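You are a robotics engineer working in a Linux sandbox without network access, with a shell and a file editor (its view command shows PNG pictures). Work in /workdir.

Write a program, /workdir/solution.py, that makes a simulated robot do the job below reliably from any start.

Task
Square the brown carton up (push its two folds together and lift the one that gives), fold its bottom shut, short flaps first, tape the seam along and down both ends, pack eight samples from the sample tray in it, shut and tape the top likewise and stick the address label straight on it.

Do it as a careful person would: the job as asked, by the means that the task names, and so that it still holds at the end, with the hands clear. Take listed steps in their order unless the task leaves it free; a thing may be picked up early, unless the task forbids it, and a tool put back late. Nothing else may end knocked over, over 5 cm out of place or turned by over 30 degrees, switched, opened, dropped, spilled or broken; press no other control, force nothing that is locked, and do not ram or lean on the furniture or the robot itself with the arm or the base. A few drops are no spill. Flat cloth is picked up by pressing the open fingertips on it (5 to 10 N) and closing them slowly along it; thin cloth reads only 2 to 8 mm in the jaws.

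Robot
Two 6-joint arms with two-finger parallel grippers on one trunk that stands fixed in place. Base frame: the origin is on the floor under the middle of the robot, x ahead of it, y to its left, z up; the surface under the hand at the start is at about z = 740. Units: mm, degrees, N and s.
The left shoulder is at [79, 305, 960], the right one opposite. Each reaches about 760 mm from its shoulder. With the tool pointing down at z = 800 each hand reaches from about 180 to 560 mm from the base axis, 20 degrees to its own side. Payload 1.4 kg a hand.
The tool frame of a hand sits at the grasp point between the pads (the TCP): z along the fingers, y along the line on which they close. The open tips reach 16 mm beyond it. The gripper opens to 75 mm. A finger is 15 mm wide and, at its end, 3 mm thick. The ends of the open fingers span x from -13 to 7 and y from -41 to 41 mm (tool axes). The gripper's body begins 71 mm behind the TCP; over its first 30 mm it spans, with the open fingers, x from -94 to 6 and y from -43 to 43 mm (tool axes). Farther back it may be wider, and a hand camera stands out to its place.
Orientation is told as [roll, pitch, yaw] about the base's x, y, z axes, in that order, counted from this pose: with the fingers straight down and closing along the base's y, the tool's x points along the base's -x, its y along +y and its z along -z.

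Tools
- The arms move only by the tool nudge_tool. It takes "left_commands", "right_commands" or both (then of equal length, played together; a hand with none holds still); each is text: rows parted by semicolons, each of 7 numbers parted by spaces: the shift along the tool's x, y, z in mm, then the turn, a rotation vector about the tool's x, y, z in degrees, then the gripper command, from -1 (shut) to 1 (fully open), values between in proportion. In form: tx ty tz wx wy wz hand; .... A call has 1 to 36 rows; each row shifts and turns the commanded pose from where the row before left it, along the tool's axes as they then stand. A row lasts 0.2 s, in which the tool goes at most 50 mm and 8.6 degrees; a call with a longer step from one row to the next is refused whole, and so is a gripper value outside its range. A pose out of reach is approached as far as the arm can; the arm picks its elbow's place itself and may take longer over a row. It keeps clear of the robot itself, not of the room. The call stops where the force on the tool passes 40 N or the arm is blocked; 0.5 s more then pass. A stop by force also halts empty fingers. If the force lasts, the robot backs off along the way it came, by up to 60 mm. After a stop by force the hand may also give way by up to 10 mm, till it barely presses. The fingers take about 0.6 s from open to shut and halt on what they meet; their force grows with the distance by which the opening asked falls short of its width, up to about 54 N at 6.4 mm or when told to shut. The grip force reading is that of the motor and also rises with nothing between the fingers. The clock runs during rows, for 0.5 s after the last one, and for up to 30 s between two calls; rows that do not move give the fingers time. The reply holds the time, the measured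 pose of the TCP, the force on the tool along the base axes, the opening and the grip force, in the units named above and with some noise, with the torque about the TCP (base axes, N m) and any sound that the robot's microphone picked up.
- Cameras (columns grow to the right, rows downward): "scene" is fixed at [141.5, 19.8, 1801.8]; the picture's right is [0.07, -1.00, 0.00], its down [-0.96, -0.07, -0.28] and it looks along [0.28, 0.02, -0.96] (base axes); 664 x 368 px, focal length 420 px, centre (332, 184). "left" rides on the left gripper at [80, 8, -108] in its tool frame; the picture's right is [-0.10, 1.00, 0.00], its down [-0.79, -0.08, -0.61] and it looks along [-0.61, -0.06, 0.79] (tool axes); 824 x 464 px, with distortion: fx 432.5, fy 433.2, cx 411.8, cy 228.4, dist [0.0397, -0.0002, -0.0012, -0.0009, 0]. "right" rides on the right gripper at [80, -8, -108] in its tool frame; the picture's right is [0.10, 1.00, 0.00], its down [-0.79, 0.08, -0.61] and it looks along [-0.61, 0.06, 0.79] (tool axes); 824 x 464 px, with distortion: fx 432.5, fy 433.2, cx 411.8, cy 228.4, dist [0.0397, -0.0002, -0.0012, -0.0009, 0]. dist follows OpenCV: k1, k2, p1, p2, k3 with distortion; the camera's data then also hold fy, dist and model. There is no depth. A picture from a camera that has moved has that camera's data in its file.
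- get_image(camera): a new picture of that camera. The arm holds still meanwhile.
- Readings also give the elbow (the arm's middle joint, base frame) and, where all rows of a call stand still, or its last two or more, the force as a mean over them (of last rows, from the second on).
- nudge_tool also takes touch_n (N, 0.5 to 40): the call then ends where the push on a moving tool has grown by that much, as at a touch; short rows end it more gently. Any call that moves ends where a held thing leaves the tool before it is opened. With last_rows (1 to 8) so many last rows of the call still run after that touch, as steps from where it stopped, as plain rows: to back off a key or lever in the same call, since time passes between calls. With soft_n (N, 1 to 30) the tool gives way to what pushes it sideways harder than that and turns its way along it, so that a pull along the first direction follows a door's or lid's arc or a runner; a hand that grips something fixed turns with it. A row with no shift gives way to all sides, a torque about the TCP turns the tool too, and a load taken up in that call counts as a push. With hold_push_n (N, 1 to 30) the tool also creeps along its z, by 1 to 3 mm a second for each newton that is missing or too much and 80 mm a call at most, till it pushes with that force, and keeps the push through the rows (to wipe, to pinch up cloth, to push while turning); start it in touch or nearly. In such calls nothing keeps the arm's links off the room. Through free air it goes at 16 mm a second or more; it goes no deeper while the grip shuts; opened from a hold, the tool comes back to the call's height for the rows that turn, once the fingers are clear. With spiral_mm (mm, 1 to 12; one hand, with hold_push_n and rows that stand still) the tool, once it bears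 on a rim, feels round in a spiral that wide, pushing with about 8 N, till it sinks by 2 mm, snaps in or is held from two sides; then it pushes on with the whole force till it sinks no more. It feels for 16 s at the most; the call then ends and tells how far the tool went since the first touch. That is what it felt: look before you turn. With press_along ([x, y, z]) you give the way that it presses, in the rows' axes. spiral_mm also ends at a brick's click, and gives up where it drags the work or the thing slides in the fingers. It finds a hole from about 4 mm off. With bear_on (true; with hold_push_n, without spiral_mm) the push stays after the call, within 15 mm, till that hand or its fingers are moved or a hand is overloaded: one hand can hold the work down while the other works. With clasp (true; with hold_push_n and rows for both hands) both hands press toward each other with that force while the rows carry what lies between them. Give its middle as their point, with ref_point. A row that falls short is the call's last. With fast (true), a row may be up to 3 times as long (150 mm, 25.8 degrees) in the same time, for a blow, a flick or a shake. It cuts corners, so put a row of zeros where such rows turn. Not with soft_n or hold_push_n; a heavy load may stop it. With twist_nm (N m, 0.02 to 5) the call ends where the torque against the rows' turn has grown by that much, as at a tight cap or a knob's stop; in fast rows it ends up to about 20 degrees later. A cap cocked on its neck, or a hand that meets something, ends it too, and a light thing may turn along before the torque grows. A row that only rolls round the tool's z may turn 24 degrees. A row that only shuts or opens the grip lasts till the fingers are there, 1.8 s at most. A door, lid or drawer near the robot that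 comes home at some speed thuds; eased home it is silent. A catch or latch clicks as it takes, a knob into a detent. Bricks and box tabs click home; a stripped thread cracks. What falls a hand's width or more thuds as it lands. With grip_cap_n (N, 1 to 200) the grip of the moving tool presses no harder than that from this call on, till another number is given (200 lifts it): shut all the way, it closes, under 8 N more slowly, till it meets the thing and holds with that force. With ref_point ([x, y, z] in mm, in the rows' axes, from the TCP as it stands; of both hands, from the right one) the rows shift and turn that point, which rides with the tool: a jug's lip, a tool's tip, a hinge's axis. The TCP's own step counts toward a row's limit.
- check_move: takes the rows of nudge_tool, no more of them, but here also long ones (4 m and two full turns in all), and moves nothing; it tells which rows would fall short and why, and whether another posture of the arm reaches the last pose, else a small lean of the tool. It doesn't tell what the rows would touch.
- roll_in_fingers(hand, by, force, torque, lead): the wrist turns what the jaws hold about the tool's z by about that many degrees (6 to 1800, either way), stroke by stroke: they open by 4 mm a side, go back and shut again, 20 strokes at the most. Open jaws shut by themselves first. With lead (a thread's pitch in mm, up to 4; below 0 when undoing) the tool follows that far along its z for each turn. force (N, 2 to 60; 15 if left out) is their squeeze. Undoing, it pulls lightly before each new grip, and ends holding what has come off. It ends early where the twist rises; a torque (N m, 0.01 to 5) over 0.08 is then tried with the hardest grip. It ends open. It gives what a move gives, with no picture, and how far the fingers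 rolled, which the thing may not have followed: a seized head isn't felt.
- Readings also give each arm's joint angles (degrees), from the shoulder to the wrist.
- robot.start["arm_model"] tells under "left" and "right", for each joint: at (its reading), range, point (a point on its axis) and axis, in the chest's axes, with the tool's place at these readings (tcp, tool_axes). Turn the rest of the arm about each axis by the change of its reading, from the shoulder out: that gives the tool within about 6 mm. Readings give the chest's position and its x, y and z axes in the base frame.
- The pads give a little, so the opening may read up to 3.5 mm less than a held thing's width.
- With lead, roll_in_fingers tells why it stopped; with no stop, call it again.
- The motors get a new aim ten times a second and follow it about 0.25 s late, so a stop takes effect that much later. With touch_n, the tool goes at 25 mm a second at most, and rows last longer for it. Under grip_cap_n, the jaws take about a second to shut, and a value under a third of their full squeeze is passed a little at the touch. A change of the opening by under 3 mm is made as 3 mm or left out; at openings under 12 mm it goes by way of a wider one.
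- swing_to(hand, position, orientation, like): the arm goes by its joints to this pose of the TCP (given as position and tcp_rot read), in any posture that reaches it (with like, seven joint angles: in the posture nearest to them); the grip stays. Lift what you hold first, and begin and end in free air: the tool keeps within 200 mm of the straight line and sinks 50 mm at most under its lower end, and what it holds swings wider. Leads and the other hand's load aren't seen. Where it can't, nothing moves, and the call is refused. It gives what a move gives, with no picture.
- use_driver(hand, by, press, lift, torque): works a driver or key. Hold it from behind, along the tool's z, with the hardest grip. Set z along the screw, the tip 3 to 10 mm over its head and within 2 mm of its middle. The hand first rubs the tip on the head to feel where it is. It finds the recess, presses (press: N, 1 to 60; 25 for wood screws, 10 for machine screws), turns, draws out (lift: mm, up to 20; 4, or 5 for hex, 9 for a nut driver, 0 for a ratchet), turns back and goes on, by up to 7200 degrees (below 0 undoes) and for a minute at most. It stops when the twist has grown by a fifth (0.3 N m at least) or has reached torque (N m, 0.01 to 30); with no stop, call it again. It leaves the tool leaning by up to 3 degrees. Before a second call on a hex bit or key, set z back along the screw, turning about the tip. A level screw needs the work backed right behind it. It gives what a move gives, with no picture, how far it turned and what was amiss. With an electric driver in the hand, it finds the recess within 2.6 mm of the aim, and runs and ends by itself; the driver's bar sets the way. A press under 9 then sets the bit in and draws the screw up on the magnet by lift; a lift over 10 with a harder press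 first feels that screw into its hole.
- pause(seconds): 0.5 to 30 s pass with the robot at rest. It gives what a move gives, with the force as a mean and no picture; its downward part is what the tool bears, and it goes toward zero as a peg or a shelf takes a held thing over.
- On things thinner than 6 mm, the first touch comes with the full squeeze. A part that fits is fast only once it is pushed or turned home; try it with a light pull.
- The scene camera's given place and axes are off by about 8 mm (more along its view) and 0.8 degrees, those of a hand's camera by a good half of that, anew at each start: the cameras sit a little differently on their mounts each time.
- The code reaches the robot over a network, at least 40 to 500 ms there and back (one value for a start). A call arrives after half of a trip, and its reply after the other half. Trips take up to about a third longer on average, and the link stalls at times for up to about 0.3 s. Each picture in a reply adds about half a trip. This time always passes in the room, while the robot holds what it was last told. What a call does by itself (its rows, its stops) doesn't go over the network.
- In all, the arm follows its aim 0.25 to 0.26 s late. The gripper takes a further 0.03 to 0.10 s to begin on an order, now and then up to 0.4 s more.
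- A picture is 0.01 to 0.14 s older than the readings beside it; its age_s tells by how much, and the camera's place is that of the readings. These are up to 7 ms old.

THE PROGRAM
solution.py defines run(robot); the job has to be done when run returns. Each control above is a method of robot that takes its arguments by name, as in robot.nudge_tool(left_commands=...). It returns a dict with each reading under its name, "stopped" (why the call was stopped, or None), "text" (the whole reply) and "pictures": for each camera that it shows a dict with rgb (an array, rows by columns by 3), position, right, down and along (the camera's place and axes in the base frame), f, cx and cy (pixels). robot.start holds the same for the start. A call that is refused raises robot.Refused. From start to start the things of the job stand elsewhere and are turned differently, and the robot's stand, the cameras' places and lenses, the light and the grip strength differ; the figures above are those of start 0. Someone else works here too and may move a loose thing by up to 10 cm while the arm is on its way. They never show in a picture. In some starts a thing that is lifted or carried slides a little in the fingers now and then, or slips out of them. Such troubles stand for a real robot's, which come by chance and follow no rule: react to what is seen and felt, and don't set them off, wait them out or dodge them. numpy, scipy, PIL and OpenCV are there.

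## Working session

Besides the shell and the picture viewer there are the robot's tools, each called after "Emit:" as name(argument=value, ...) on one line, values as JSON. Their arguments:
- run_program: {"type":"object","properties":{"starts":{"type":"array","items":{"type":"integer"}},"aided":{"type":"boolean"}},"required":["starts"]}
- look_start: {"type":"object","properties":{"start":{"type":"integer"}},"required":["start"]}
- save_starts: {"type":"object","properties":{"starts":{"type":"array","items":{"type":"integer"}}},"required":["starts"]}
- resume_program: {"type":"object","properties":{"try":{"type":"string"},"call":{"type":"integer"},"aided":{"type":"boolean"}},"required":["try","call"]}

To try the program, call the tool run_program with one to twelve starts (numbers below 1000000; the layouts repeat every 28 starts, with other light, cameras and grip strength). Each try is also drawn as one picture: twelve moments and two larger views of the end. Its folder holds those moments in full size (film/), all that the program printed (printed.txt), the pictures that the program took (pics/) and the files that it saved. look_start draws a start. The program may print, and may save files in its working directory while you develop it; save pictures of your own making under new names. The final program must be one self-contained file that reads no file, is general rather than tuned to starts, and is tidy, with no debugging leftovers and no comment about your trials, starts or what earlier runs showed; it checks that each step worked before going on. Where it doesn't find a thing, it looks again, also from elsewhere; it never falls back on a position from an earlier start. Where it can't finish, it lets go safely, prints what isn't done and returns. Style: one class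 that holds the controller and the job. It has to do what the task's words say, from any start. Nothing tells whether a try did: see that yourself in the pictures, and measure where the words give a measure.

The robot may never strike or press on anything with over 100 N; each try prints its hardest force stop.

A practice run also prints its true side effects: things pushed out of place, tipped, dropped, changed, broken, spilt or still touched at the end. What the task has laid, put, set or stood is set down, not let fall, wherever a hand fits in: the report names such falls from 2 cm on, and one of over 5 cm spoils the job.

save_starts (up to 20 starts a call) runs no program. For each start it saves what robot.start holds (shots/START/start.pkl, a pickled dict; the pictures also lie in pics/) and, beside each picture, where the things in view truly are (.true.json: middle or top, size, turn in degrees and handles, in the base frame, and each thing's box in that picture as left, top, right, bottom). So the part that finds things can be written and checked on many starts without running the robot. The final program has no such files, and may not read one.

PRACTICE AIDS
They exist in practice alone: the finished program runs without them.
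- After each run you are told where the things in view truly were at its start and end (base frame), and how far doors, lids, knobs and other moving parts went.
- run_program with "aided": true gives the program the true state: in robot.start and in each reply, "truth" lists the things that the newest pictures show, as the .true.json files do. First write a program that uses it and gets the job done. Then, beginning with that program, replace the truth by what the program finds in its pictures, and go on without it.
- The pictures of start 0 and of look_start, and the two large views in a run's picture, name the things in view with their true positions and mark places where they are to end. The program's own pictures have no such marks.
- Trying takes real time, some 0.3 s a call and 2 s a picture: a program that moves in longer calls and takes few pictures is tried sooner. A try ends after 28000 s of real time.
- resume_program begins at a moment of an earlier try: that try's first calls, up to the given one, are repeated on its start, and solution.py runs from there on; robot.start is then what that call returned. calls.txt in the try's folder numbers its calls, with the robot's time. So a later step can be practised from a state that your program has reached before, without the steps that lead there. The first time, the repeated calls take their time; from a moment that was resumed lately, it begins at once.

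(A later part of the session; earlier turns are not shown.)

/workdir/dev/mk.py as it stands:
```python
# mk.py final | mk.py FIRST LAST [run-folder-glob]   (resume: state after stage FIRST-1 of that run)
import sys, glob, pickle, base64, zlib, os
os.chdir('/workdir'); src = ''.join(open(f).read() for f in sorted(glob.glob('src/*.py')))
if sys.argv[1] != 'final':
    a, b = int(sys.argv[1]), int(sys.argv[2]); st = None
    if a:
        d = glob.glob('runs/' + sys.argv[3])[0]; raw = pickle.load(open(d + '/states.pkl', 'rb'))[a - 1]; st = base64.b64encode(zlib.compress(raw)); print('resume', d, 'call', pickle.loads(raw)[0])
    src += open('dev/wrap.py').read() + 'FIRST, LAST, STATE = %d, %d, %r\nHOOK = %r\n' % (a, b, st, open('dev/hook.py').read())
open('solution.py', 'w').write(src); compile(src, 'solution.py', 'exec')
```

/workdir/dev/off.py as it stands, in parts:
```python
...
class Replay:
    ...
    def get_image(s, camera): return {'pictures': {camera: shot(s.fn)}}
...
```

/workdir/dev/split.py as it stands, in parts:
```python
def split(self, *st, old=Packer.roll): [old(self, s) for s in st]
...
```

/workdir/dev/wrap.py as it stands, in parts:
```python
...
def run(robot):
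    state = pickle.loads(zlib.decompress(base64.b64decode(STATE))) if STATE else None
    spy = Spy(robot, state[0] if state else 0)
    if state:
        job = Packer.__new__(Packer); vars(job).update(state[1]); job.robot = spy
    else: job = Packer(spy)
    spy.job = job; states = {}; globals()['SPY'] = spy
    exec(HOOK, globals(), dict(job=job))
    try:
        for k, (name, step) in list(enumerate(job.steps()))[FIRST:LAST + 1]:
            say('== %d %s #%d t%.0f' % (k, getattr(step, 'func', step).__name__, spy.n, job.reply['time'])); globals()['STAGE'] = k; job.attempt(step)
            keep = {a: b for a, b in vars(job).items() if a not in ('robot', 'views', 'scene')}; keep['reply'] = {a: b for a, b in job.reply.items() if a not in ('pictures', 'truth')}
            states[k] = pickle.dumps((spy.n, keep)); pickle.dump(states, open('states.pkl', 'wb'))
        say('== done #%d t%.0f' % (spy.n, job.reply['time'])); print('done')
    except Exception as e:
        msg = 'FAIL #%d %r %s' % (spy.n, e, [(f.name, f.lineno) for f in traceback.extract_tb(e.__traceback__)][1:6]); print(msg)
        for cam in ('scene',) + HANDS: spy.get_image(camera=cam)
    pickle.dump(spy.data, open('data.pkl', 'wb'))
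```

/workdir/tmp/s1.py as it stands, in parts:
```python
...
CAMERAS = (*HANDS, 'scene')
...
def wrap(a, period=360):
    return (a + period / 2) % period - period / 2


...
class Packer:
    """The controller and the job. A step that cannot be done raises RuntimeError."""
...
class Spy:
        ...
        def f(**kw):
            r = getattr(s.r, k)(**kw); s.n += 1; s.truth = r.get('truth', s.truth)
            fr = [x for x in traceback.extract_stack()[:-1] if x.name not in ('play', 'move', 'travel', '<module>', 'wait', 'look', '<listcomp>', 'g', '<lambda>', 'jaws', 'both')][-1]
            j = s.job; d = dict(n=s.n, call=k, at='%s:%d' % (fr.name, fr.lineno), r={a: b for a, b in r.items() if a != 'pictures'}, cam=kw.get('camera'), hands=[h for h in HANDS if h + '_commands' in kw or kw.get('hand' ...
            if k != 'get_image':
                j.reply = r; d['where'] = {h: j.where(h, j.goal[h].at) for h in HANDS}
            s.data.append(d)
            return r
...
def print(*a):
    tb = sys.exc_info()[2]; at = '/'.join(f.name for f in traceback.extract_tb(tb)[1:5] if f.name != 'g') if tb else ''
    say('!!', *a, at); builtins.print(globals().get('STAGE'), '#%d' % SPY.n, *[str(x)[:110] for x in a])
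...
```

View /workdir/tmp/c1.png

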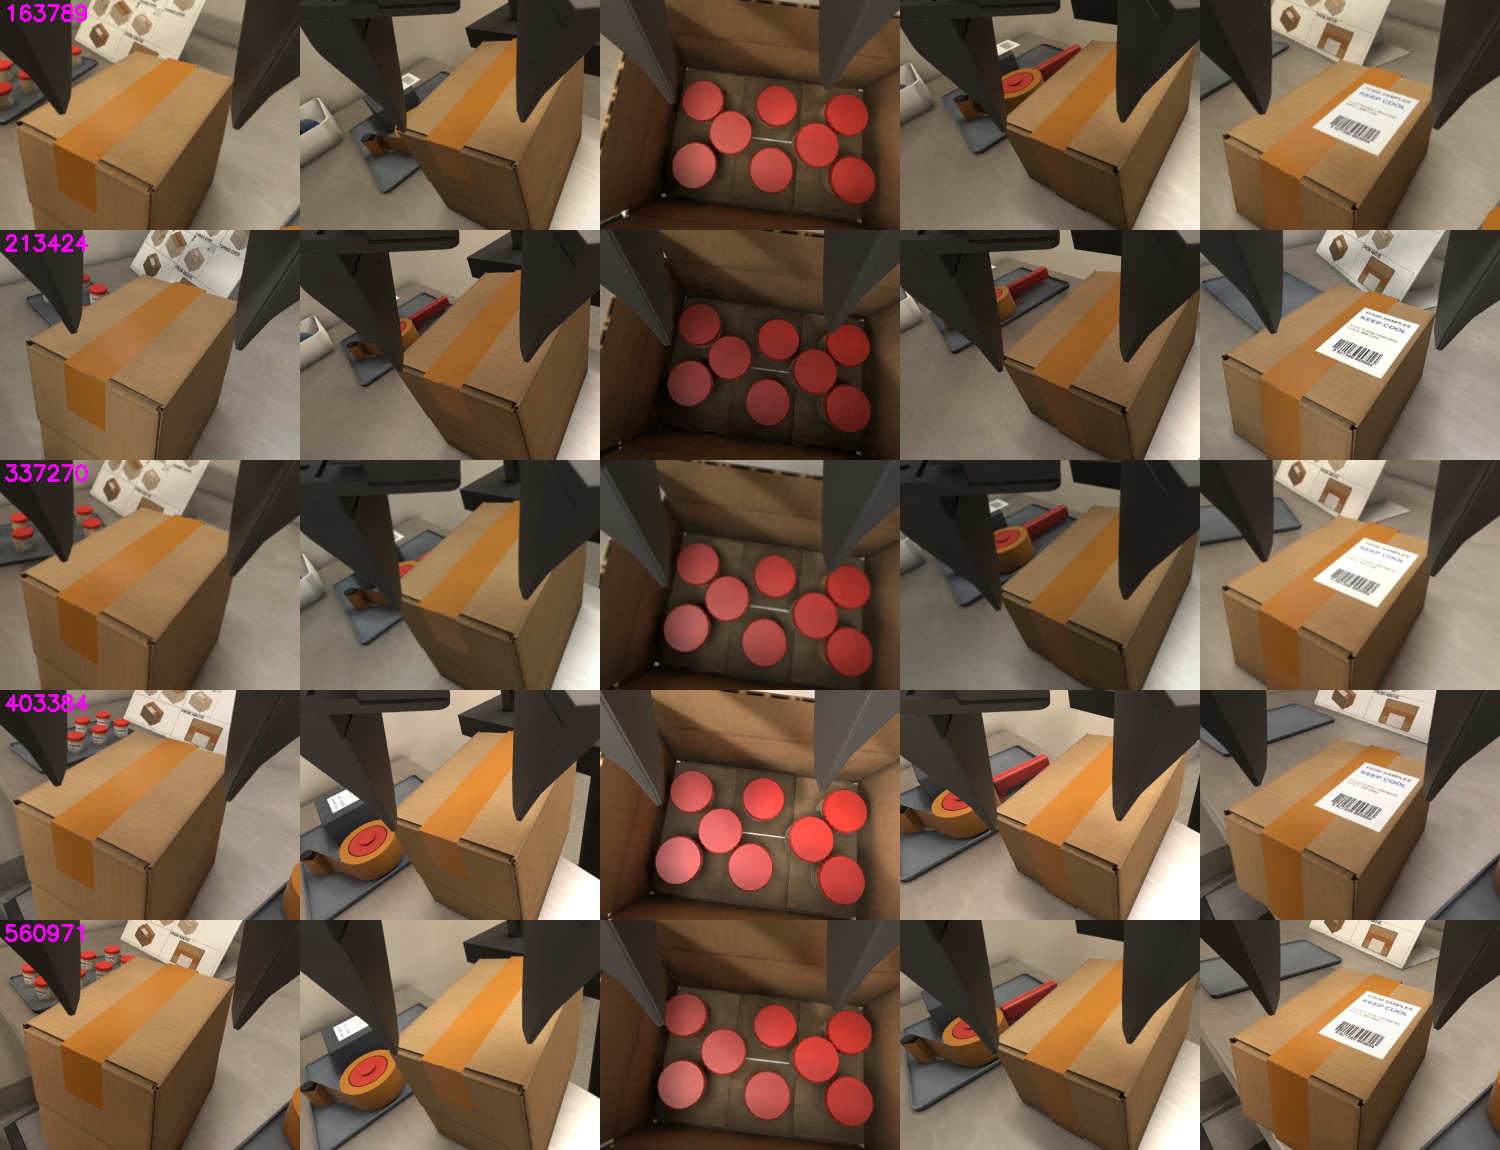

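View /workdir/tmp/c2.png

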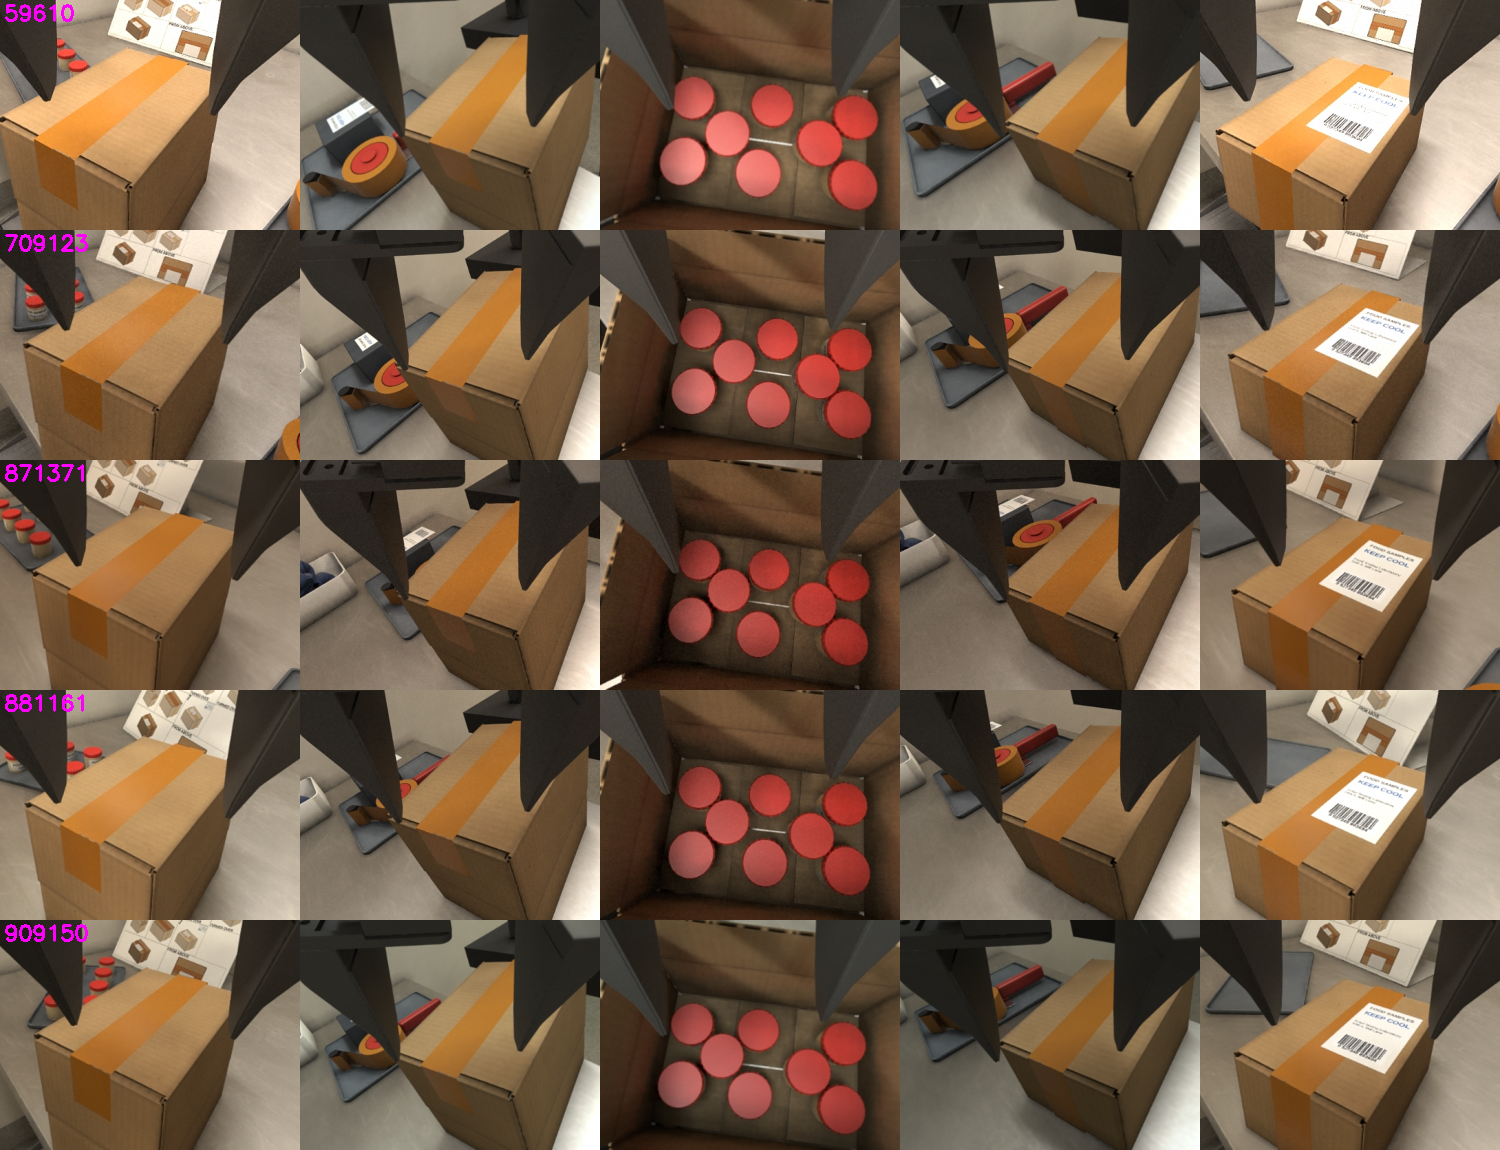

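```bash
cd /workdir && cat src/f_square.py && for s in 709123 163789; do grep -n -B2 -A1 -i "left the tool" runs/105_start$s/calls.txt | cut -c1-220; done; head -c 600 runs/105_start709123/calls.txt; ls runs/105_start871371/film | head -20
```

```text
    # Squaring and turning the carton

    def corridor(self, x):
        """The right and left bounds of the free table between the trays, for a carton at this x."""
        return [SIDE[hand] * np.min(SIDE[hand] * rim[:, 1] + 2 * np.maximum(abs(rim[:, 0] - x) - 135, 0))
                for hand, rim in sorted(self.trays.items(), reverse=True)]

    def spot_near(self, x, y, room=145):
        """A place for the carton's middle, with so much room to either tray."""
        right, left = self.corridor(x)
        return vec(x, np.clip(y, right + room, left - room), self.carton.middle[2])

    def line_up(self):
        """Slide the flat carton to where both hands have room at its folds."""
        def room(middle):
            right, left = self.corridor(middle[0])
            folds = {hand: middle[:2] + (0, 185 * SIDE[hand]) for hand in HANDS}
            least = min(left - middle[1] - 158, middle[1] - right - 158, norm(roll - folds['right']) - 78, 42,
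                        *[norm(self.trays[hand] - folds[hand]).min() for hand in HANDS])
            return least - abs(middle - 450 * X).sum() / 20
        roll = gun_shape(*self.thing('gun'))[1].mean(0)[:2]
        spot = max(block(range(410, 491, 10), range(-150, 131, 2), (TABLE,)), key=room)
        for _ in range(4):
            self.find_carton()
            start, turn = self.carton.middle, self.carton.heading + 90
            if abs(turn) < 3 and norm((start - spot)[:2] * (0.5, 1)) < 9:
                return

            def under(hand, t):
                offset = vec(np.clip((430 - start[0]) / 2, -42, 48), 110 * SIDE[hand], 0)
                return (start + t * (spot - start) + rz(turn * (1 - t)) @ offset) * (1, 1, 0)

            def drag(hand, t, height, force=0, pull=0):
                way = under(hand, t + 0.1) - under(hand, t)
                return pose(under(hand, t) + (TABLE + height) * Z, rz(turn * (1 - t)) @ ry(-12) @ DOWN, 30,
                            vec(3, 0, 16), pull * way / max(norm(way), 0.5) - force * Z)
            self.travel(**{hand: drag(hand, 0, 40) for hand in HANDS})
            self.both(drag, [(0, 10), (0, 10, 7), *[(t, 10, 7, 3) for t in shares(5)], (1, 15), (1, 40)], step=8)
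        raise RuntimeError('the flat carton does not slide into place')

    def squeeze(self, raised):
        """Push the folds together, lift the right one, and hold it past square till the creases have set."""
        M, side, start = rz(self.carton.heading + 90), SIDE.get, self.carton.corner
        fold = self.carton.middle * vec(1, 1, 0) + M @ vec(-10, LONG + WIDE * cos(start), TABLE)
        floor = dict.fromkeys(HANDS, 0 if start < 10 else 2)

        def tip(hand, y, z, lean=20, force=NONE):
            return pose(fold + M @ vec(0, y, z + floor[hand]), M @ rx(-side(hand) * lean) @ DOWN, 0,
                        vec(-2, -3 * side(hand), 16), M @ force)

        def beside(hand, z, force=0):
            return tip(hand, side(hand) * (LONG + WIDE + 9) - LONG - WIDE, z, 16 + 4 * side(hand), -force * Z)

        def pushing(hand, corner, force, slide=0, gap=0):
            if hand == 'left':
                return tip(hand, max(gap, 0) - slide, 2 + max(gap, 0), 20 + corner / 10, -force * Y)
            notch = vec(0, -2 * LONG - (2 * WIDE + gap) * cos(corner), (2 * WIDE + gap) * sin(corner))
            return tip(hand, notch[1] - slide, notch[2] + BOARD + raised, np.interp(corner, (70, 110), (20, 10)),
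                       -force * unit(notch))
        if start < 10:
            self.travel(**{hand: beside(hand, 30) for hand in HANDS})
            self.both(beside, [(0,), (-1, 6)], step=6)
            floor = {hand: self.where(hand, self.goal[hand].at)[0][2] - TABLE for hand in HANDS}
            self.move(left=beside('left', 3), right=beside('right', 8.5 + raised))
            self.both(pushing, [(2, 2), (3.2, 10)], step=4)
        else:
            self.travel(left=pushing('left', start, 0, 0, 15), right=pushing('right', start, 0, 20, 15))
            self.both(pushing, [(start, 0), (start, 4)], step=4)
        for station in ((5, 19), (8, 25), (20, 15), (35, 12)):
            if station[0] > start:
                expect(self.clasps(), 'a finger slid off its fold')
                self.both(pushing, [station], step=8)
        if start < 10 and (self.lag('left') - self.lag('right'))[1] > 6:
            self.both(pushing, [(20, 12), (5, 12), (2, 1)], step=6)
            raise RuntimeError('neither fold gives')
        right, left = self.corridor(fold[0])
        slide = np.clip(fold[1] - LONG - (left + right) / 2, 20, 70) * (start < 10)
        self.carton = altered(self.carton, middle=fold + M @ vec(10, -LONG - slide - 5, 0), corner=86)
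        rest = [(50, 10, slide / 3), (65, 8, slide * 2 / 3), (80, 7, slide), (90, 6, slide), (100, 4, slide, -2)]
        self.both(pushing, [station for station in rest if station[0] > start], step=8)
        self.move(left=[tip('left', 15 - slide, 20, 30), tip('left', 40 - slide, 190, 30), tip('left', 190, 190, 0)])
        self.move(right=[pushing('right', corner, 0, slide, -2) for corner in (110, 120, 128, 134, 139)], step=8)
        self.wait(25)
        self.move(right=[pushing('right', corner, 0, slide, 4) for corner in range(130, 60, -10)], step=6)
        self.move(right=shifted(self.goal['right'], 40 * Z))

    def clasps(self):
        """Whether something between the hands bears their push."""
        felt = self.reply['left_force'][1] - self.reply['right_force'][1]
        return felt > 0.45 * (self.goal['right'].force - self.goal['left'].force)[1]

    def square_up(self):
        if self.carton.corner < 10:
            self.line_up()
        if self.carton.corner < 82:
            self.squeeze(2 * sin(120 * self.tries) - 0.3)
            self.find_carton()
        expect(abs(self.carton.corner - 90) < 10 + 5 * self.tries, 'the carton does not stay square')

    def tip_over(self, hold, **then):
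        """Clasp the carton between both hands and tip it a quarter turn away from the robot."""
        before = self.carton
        if before.on == then['on']:
            return
        start, turn, spot = before.middle, wrap(before.heading, 90), self.spot_near(hold.x, 0)
        corners = (np.vstack(carton_shape(before)) - start) @ rz(turn)

        def middle(t, above=0):
            point = (1 - t) * (start + hold.point) + t * (spot + ry(90) @ hold.point) - ry(90 * t) @ hold.point
            return vec(*point[:2], TABLE + above - np.min(corners @ ry(90 * t)[2]))

        def clasp(hand, t, above, gap=0, force=hold.force):
            M = rz(turn * (1 - t)) @ ry(90 * t)
            return pose(middle(t, above) + M @ ((hold.point + gap * Y) * (1, SIDE[hand], 1)),
                        M @ ry(-66) @ inward(hand, hold.lean), hold.grip, hold.at, -SIDE[hand] * force * M @ Y)
        self.travel(**{hand: clasp(hand, 0, 25, 42, 0) for hand in HANDS})
        self.both(clasp, [(0, 0, 12, 0), (0, 0, 0, 0), (0, 0)], step=10)
        self.carton = altered(before, middle=middle(1), **then)
        t, above = 0, 0
        for leg in np.array_split(np.linspace(0, 1, 16), 5):
            if not self.clasps():
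                break
            t, above = leg[-1], 10
            self.both(clasp, [(share, above) for share in leg], step=15)
        else:
            above = -2
            self.both(clasp, [(t, above)], step=4)
        self.both(clasp, [(t, above, 0, 0), (t, above + 2, 8, 0), (t, above + 35, 42, 0)], step=8)
        self.find_carton()
        expect(self.carton.on == then['on'], 'the carton did not tip over')
1 1.0 s swing_to
2 2.5 s swing_to
3 6.7 s nudge_tool
4 6.8 s get_image
5 7.1 s get_image
6 9.9 s nudge_tool
7 10.1 s get_image
8 10.3 s get_image
9 13.6 s nudge_tool
10 13.8 s get_image
11 14.1 s get_image
12 16.4 s nudge_tool
13 16.5 s get_image
14 16.8 s get_image
15 21.0 s nudge_tool
16 21.2 s get_image
17 21.5 s get_image
18 29.5 s nudge_tool
19 29.6 s get_image
20 29.9 s get_image
21 34.8 s nudge_tool
22 35.0 s get_image
23 35.2 s get_image
24 38.4 s nudge_tool
25 38.6 s get_image
26 38.8 s get_image
27 41.8 s nudge_tool
28 42.0 s get_image
29 42.2 s get_image
30 46.9 s nudge_tool
31 47.100_0s.png
01_57s.png
02_204s.png
03_266s.png
04_395s.png
05_639s.png
06_785s.png
07_973s.png
08_1102s.png
09_1243s.png
10_1501s.png
11_1578s.png
```

View /workdir/runs/105_start871371/film.png

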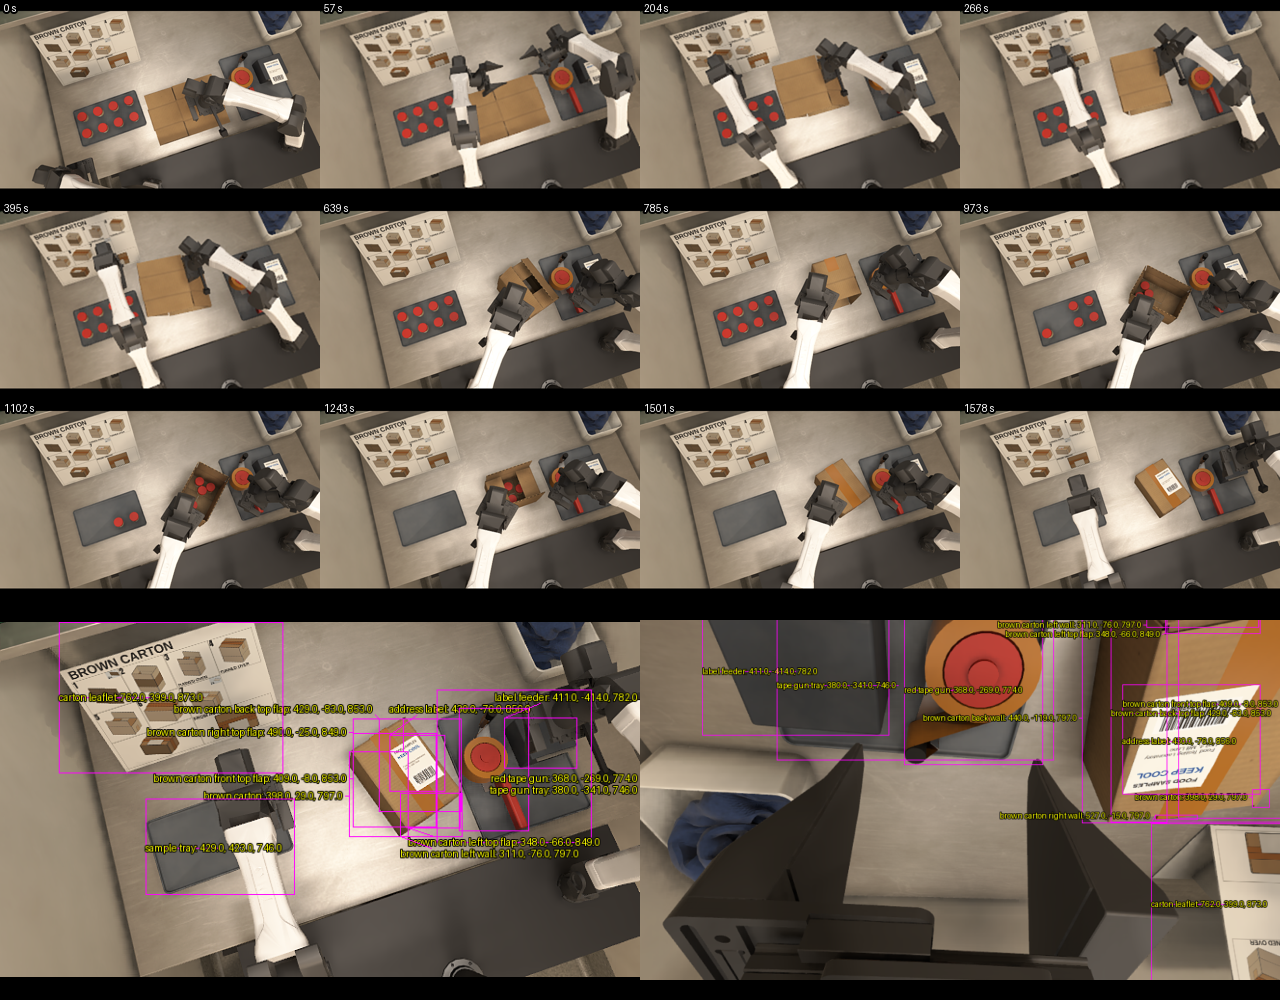

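```bash
cd /workdir && python3 dev/mk.py 0 3
```

```text
(no output)
```

Emit:
resume_program(try="105_start871371", call=0, aided=true)

```text
refused: call: 1 to 588 in that try
```

```bash
cd /workdir && grep -n "robot.start" src/*.py && python3 - <<'E'
s=open('/workdir/dev/wrap.py').read()
s=s.replace("    else: job = Packer(spy)\n","""    else:
        if 'scene' not in (robot.start.get('pictures') or {}):
            rs = [robot.get_image(camera=c) for c in CAMERAS]; spy.n = 4
            spy.start = dict(robot.start, pictures={c: r['pictures'][c] for c, r in zip(CAMERAS, rs)})
        job = Packer(spy)
""")
open('/workdir/dev/wrap.py','w').write(s)
E
cat dev/sq.py; python3 dev/mk.py 0 3
```

```text
src/d_ctl.py:16:        self.reply = robot.start
src/d_ctl.py:26:        self.mounts = {'scene': (robot.start['pictures']['scene']['position'],
src/d_ctl.py:27:                                 camera_axes(robot.start['pictures']['scene']))}
src/d_ctl.py:29:            (p, R), shot = self.reading(hand), robot.start['pictures'][hand]
exec(open('/workdir/dev/off.py').read())
for g in sys.argv[1:]:
  for d in sorted(glob.glob('runs/'+g)):
    if not os.path.exists(d+'/data.pkl'): continue
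    D=[c for c in data(d) if c['n']<200 and 'where' in c and len(c['hands'])==2 and c['goal']['left']['grip']==0]
    o=[]
    for c in D:
        f=-c['goal']['left']['force'][1]
        lag={h:c['where'][h][0]-c['goal'][h]['p']-c['goal'][h]['R']@c['goal'][h]['at'] for h in HANDS}
        T={t['name']:t for t in c['r'].get('truth',[])}; w=T.get('brown carton left wall'); w=w['now'] if w else 180-T.get('brown carton back wall',{'now':0})['now']
        if c['goal']['left']['force'][2]<-5.9 and abs(c['goal']['left']['force'][2]+6)<.1: fl={h:c['where'][h][0][2] for h in HANDS}
        if 1.5<f<2.5: o.append('| z %.1f %.1f'%tuple(c['where'][h][0][2]-fl[h] for h in HANDS))
        if f>11 and abs(c['goal']['left']['force'][0])<3 and c['where']['left'][0][2]<760: o.append('%.0fN:%.0f(%.0f)'%(f,w,(lag['left']-lag['right'])[1]))
    print(d[5:],*o)
```

Emit:
resume_program(try="105_start871371", call=1, aided=true)

```text
start 871371: the program ran to its end; ended at 290 s after 112 calls; force stops 0; side effects: none; picture: runs/106_start871371/film.png
truly, at the start (base frame, mm): brown carton middle [355.0, 121.0, 742.0], turned -90.0 degrees; sample middle [472.0, 385.0, 768.0], turned 173.0 degrees; brown carton inside top [306.0, 121.0, 818.0], turned -90.0 degrees; sample middle [391.0, 305.0, 768.0], turned -166.0 degrees; sample middle [470.0, 463.0, 768.0], turned -176.0 degrees; sample middle [386.0, 461.0, 768.0], turned -169.0 degrees; sample middle [475.0, 308.0, 768.0], turned -173.0 degrees; sample middle [383.0, 538.0, 768.0], turned 177.0 degrees; sample middle [388.0, 383.0, 768.0], turned 180.0 degrees; sample middle [467.0, 541.0, 768.0], turned 170.0 degrees; address label middle [385.0, -414.0, 820.0], turned -90.0 degrees; brown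 carton back bottom flap middle [263.0, -30.0, 751.0], turned to 0.0 degrees (shut 90.0, open 0.0); brown carton back wall middle [356.0, -29.0, 751.0], turned to 178.0 degrees (shut 90.0, open 0.0); brown carton front bottom flap middle [261.0, 120.0, 742.0], turned to 0.0 degrees (shut 90.0, open 0.0); brown carton left bottom flap middle [265.0, 155.0, 748.0], turned to 0.0 degrees (shut 90.0, open 0.0); brown carton left wall middle [355.0, 156.0, 748.0], turned to 2.0 degrees (shut 90.0, open 0.0)
truly, at the end (base frame, mm): brown carton middle [343.0, 0.0, 871.0], turned -90.0 degrees; sample middle [472.0, 385.0, 768.0], turned 173.0 degrees; brown carton inside top [420.0, -1.0, 921.0], turned -90.0 degrees; sample middle [391.0, 305.0, 768.0], turned -166.0 degrees; sample middle [470.0, 463.0, 768.0], turned -176.0 degrees; sample middle [386.0, 461.0, 768.0], turned -169.0 degrees; sample middle [475.0, 308.0, 768.0], turned -173.0 degrees; sample middle [383.0, 538.0, 768.0], turned 177.0 degrees; sample middle [388.0, 383.0, 768.0], turned 180.0 degrees; sample middle [467.0, 541.0, 768.0], turned 170.0 degrees; address label middle [385.0, -414.0, 820.0], turned -90.0 degrees; brown carton front bottom flap middle [343.0, 0.0, 965.0], turned to 0.2 degrees (shut 90.0, open 0.0); brown carton right bottom flap middle [419.0, -75.0, 926.0], turned to 85.8 degrees (shut 90.0, open 0.0); brown carton left bottom flap middle [420.0, 73.0, 927.0], turned to 84.9 degrees (shut 90.0, open 0.0); brown carton right wall middle [419.0, -113.0, 871.0], turned to 89.5 degrees (shut 90.0, open 0.0); brown carton left wall middle [420.0, 111.0, 871.0], turned to 89.5 degrees (shut 90.0, open 0.0)
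truly, parts that move: brown carton back bottom flap turns from 90 (shut) to 0 (open) degrees: 0 at the start, 0 to 0 on the way, 0 at the end; brown carton back wall turns from 90 (shut) to 0 (open) degrees: 178 at the start, 45 to 178 on the way, 90.5 at the end; brown carton front bottom flap turns from 90 (shut) to 0 (open) degrees: 0 at the start, 0 to 0.2 on the way, 0.2 at the end; brown carton left bottom flap turns from 90 (shut) to 0 (open) degrees: 0 at the start, 0 to 140.1 on the way, 84.9 at the end; brown carton left wall turns from 90 (shut) to 0 (open) degrees: 2 at the start, 2 to 105.4 on the way, 89.5 at the end; brown carton left top flap turns from 90 (shut) to 0 (open) degrees: 0 at the start, 0 to 1.3 on the way, 1.3 at the end; brown carton front top flap turns from 90 (shut) to 0 (open) degrees: 0 at the start, 0 to 0 on the way, 0 at the end; brown carton right top flap turns from 90 (shut) to 0 (open) degrees: -0 at the start, -0 to -0 on the way, 0 at the end
3 #113 done
```

```bash
cd /workdir && cp bak/solution105.py solution.py && sed -n '/== 1/,/== 2/p' runs/106*/log.txt | cut -c1-170; for r in 105_start871371 105_start59610 101_start271736; do echo $r; awk '$1>40 && $1<175 && ($4=="pause"){printf "%s@%s ",$1,$2}' runs/$r/calls.txt; echo; python3 - $r <<'E'
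import sys,glob
d='/workdir/runs/'+sys.argv[1]
G=[l.split() for l in open(d+'/calls.txt') if 'get_image' in l]
F=[f for f in sorted(glob.glob(d+'/pics/*.png'),key=lambda f:int(f.split('/')[-1].split('_')[0])) if '/000_' not in f]
print(' '.join('%s:%s'%(g[0],f.split('/')[-1][:-4]) for g,f in zip(G,F) if 52<int(g[0])<175))
E
done; sed -n '/def find_carton/,/^    def [a-z_]*(self.*):$/p' src/e_see.py; cat dev/mont.py
```

```text
== 1 square_up #64 t96
#68 carton 350,46,746 hd -89.3 cor 2.0 0,0,0,0 ok 0.97/3 | T ('355,121,742', -90.0) lb:0 bb:0 fb:0 lw:2
#74 carton 462,32,746 hd -90.7 cor 2.0 0,0,0,0 ok 0.93/6 | T ('468,106,742', -91.0) rb:-0 bb:0 lb:0 fb:0
#92 carton 465,42,818 hd -91.8 cor 92.9 0,0,0,0 ok 0.92/3 | T ('469,38,742', -92.0) bb:0 lb:0 rb:0 lw:92
== 2 tip_over #92 t216
105_start871371
82@203.8 120@295.7 162@394.9 
53:063_right 54:064_scene 56:067_left 57:068_right 59:070_left 60:071_right 62:074_left 63:075_right 64:076_scene 68:081_left 69:082_right 70:083_scene 86:104_left 87:105_right 88:106_scene 95:114_left 96:115_right 97:116_scene 99:118_left 100:119_right 101:120_scene 103:122_left 104:123_right 106:125_left 107:126_right 109:128_left 110:129_right 112:132_left 113:133_right 114:134_scene 124:146_left 125:147_right 126:148_scene 128:150_left 129:151_right 130:152_scene 137:159_left 138:160_right 139:161_scene 141:163_left 142:164_right 143:165_scene 145:167_left 146:168_right 148:170_left 149:171_right 151:173_left 152:174_right 154:176_left 155:177_right 156:178_scene 166:190_left 167:191_right 168:192_scene 170:194_left 171:195_right 172:196_scene
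105_start59610
82@200.1 120@289.2 162@385.3 
53:063_right 54:064_scene 56:067_left 57:068_right 59:070_left 60:072_right 62:075_left 63:076_right 64:077_scene 68:082_left 69:083_right 70:084_scene 86:105_left 87:106_right 88:107_scene 95:115_left 96:116_right 97:117_scene 99:119_left 100:120_right 101:121_scene 103:123_left 104:124_right 106:126_left 107:127_right 109:129_left 110:130_right 112:132_left 113:134_right 114:135_scene 124:147_left 125:148_right 126:149_scene 128:151_left 129:152_right 130:153_scene 137:160_left 138:161_right 139:162_scene 141:164_left 142:165_right 143:166_scene 145:168_left 146:169_right 148:171_left 149:172_right 151:174_left 152:175_right 154:177_left 155:178_right 156:179_scene 166:191_left 167:192_right 168:193_scene 170:195_left 171:196_right 172:197_scene
101_start271736
83@213.8 121@308.1 163@409.3 
53:063_right 54:064_scene 56:067_left 57:068_right 59:070_left 60:071_right 62:074_left 63:075_right 64:076_scene 69:082_left 70:083_right 71:084_scene 87:105_left 88:106_right 89:107_scene 96:115_left 97:116_right 98:117_scene 100:119_left 101:120_right 102:121_scene 104:123_left 105:124_right 107:126_left 108:127_right 110:129_left 111:130_right 113:133_left 114:134_right 115:135_scene 125:147_left 126:148_right 127:149_scene 129:151_left 130:152_right 131:153_scene 138:160_left 139:161_right 140:162_scene 142:164_left 143:165_right 144:166_scene 146:168_left 147:169_right 149:171_left 150:172_right 152:174_left 153:175_right 155:177_left 156:178_right 157:179_scene 167:190_left 168:191_right 169:192_scene 171:194_left 172:195_right 173:196_scene
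    def find_carton(self, **changes):
        """See whether the carton is as expected or still as last seen, and where; if neither, look from elsewhere."""
        hoped = self.carton = altered(self.carton, **changes)
        guesses = [hoped, altered(self.seen, middle=hoped.middle), altered(hoped, upper=self.seen.upper)]
        offsets = [NONE] + [rz(a) @ X * far for far in (45, 95) for a in range(0, 360, 45)]
        views = self.view_carton(48, 35) if self.tries else []
        for slope, around in ((42, 10), (48, 25), (36, -10)):
            views, best = views + self.view_carton(slope, around), 0.55
            for turn, offset in product((0, 35, -35), offsets):
                for guess in guesses:
                    carton, agreed = fit_carton(views, guess, offset, turn)
                    if agreed > best + 0.04:
                        found, best = carton, agreed
                if best > 0.75 - abs(turn) / 350:
                    break
            if best > 0.55:
                self.carton = self.seen = found
                return views
        raise RuntimeError('the carton does not show as it should')
import sys,cv2,numpy as np,glob
# mont.py out cols width files...
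out,cols,w=sys.argv[1],int(sys.argv[2]),int(sys.argv[3])
ims=[]
for f in sys.argv[4:]:
    im=cv2.imread(f); h=int(w*464/824)
    im=cv2.resize(im,(w,h),interpolation=cv2.INTER_AREA if w<im.shape[1] else cv2.INTER_CUBIC)
    cv2.putText(im,f.split('/')[-1][:-4],(3,14),0,0.5,(255,0,255),1); ims.append(im)
while len(ims)%cols: ims.append(ims[0]*0)
cv2.imwrite(out,np.vstack([np.hstack(ims[i:i+cols]) for i in range(0,len(ims),cols)]))
```

```bash
cd /workdir && A=runs/105_start871371/pics; B=runs/105_start59610/pics; C=runs/101_start271736/pics; python3 dev/mont.py tmp/a.png 4 380 $A/105_right.png $A/133_right.png $A/147_right.png $A/191_right.png $B/106_right.png $B/134_right.png $B/148_right.png $B/192_right.png $C/106_right.png $C/134_right.png $C/148_right.png $C/191_right.png; sed -n '/def fit_carton/,/^def [a-z_]*(.*):$/p' src/c_vision.py
```

```text
def fit_carton(views, carton, offset, turn):
    def posed(x, y, heading, corner, *upper):
        return altered(carton, middle=vec(x, y, 0), heading=heading, corner=corner, upper=vec(*upper))
    guess = np.r_[(carton.middle + offset)[:2], carton.heading + turn, carton.corner, carton.upper]
    spread = vec(40, 40, 15, 10 * (carton.corner > 2 and carton.lower[0] == 0), *[12 * (carton.on == 'flaps')] * 4)
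    numbers, agreed = fit(views, 'card', lambda *numbers: carton_shape(posed(*numbers)), guess, spread, 40)
    return altered(posed(*numbers), middle=np.mean(carton_shape(posed(*numbers))[::3], axis=(0, 1))), agreed


THINGS = {'carton': ('card', flat_shape, range(-150, -29, 5)), 'gun': ('red', gun_shape, range(-60, 61, 6)),
          'label': ('white', label_shape, range(-30, 31, 10)), 'sample': ('red', cap_shape, [0])}


def spot(views, name, tries=4, least=0.4):
```

View /workdir/tmp/a.png

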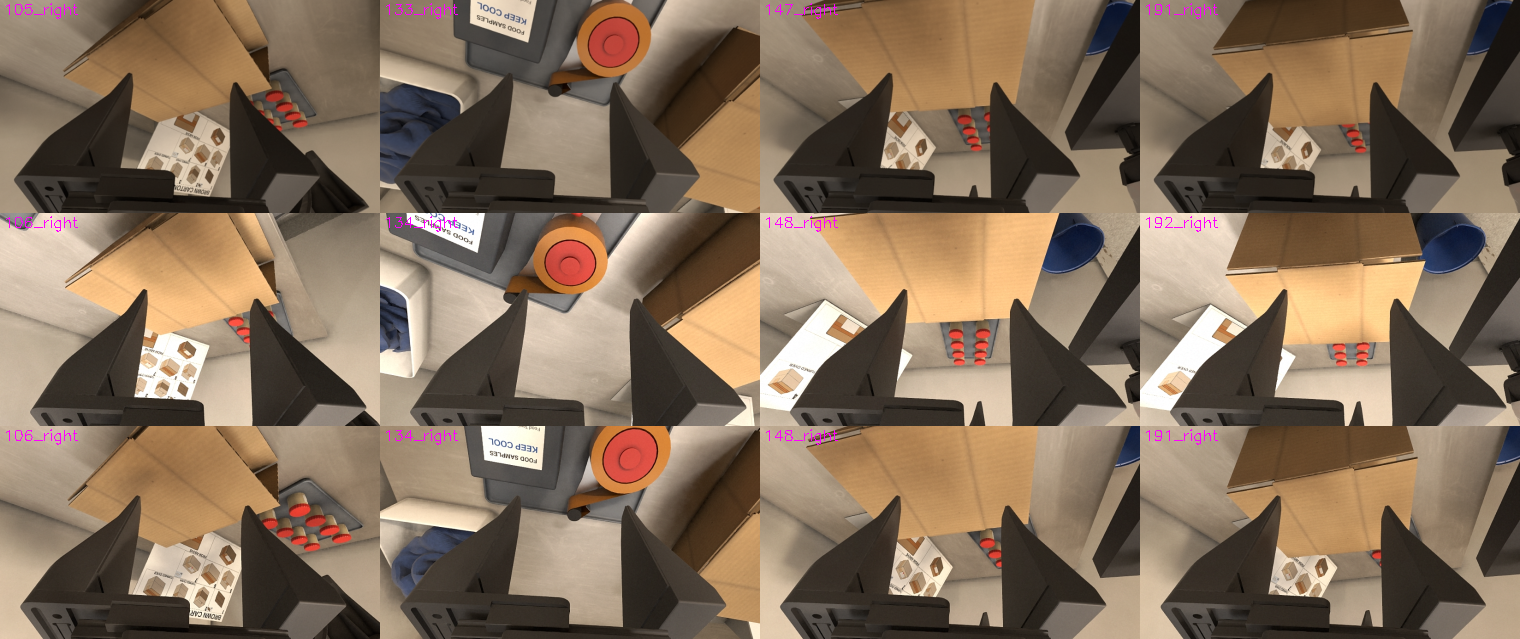

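```bash
cd /workdir && A=runs/105_start871371/pics; B=runs/105_start59610/pics; python3 - <<'E'
import cv2,numpy as np
A='/workdir/runs/105_start871371/pics/'; B='/workdir/runs/105_start59610/pics/'
rows=[]
for d,L,S in ((A,(104,114,146,190),(106,116,148,192)),(B,(105,115,147,191),(107,117,149,193))):
    rows.append(np.hstack([cv2.resize(cv2.imread(d+'%03d_left.png'%k)[::-1,::-1][60:,100:724],(380,246),interpolation=cv2.INTER_AREA) for k in L]))
    rows.append(np.hstack([cv2.resize(cv2.imread(d+'%03d_scene.png'%k)[60:260,170:480],(380,246)) for k in S]))
cv2.imwrite('/workdir/tmp/a.png',np.vstack(rows))
E
```

```text
(no output)
```

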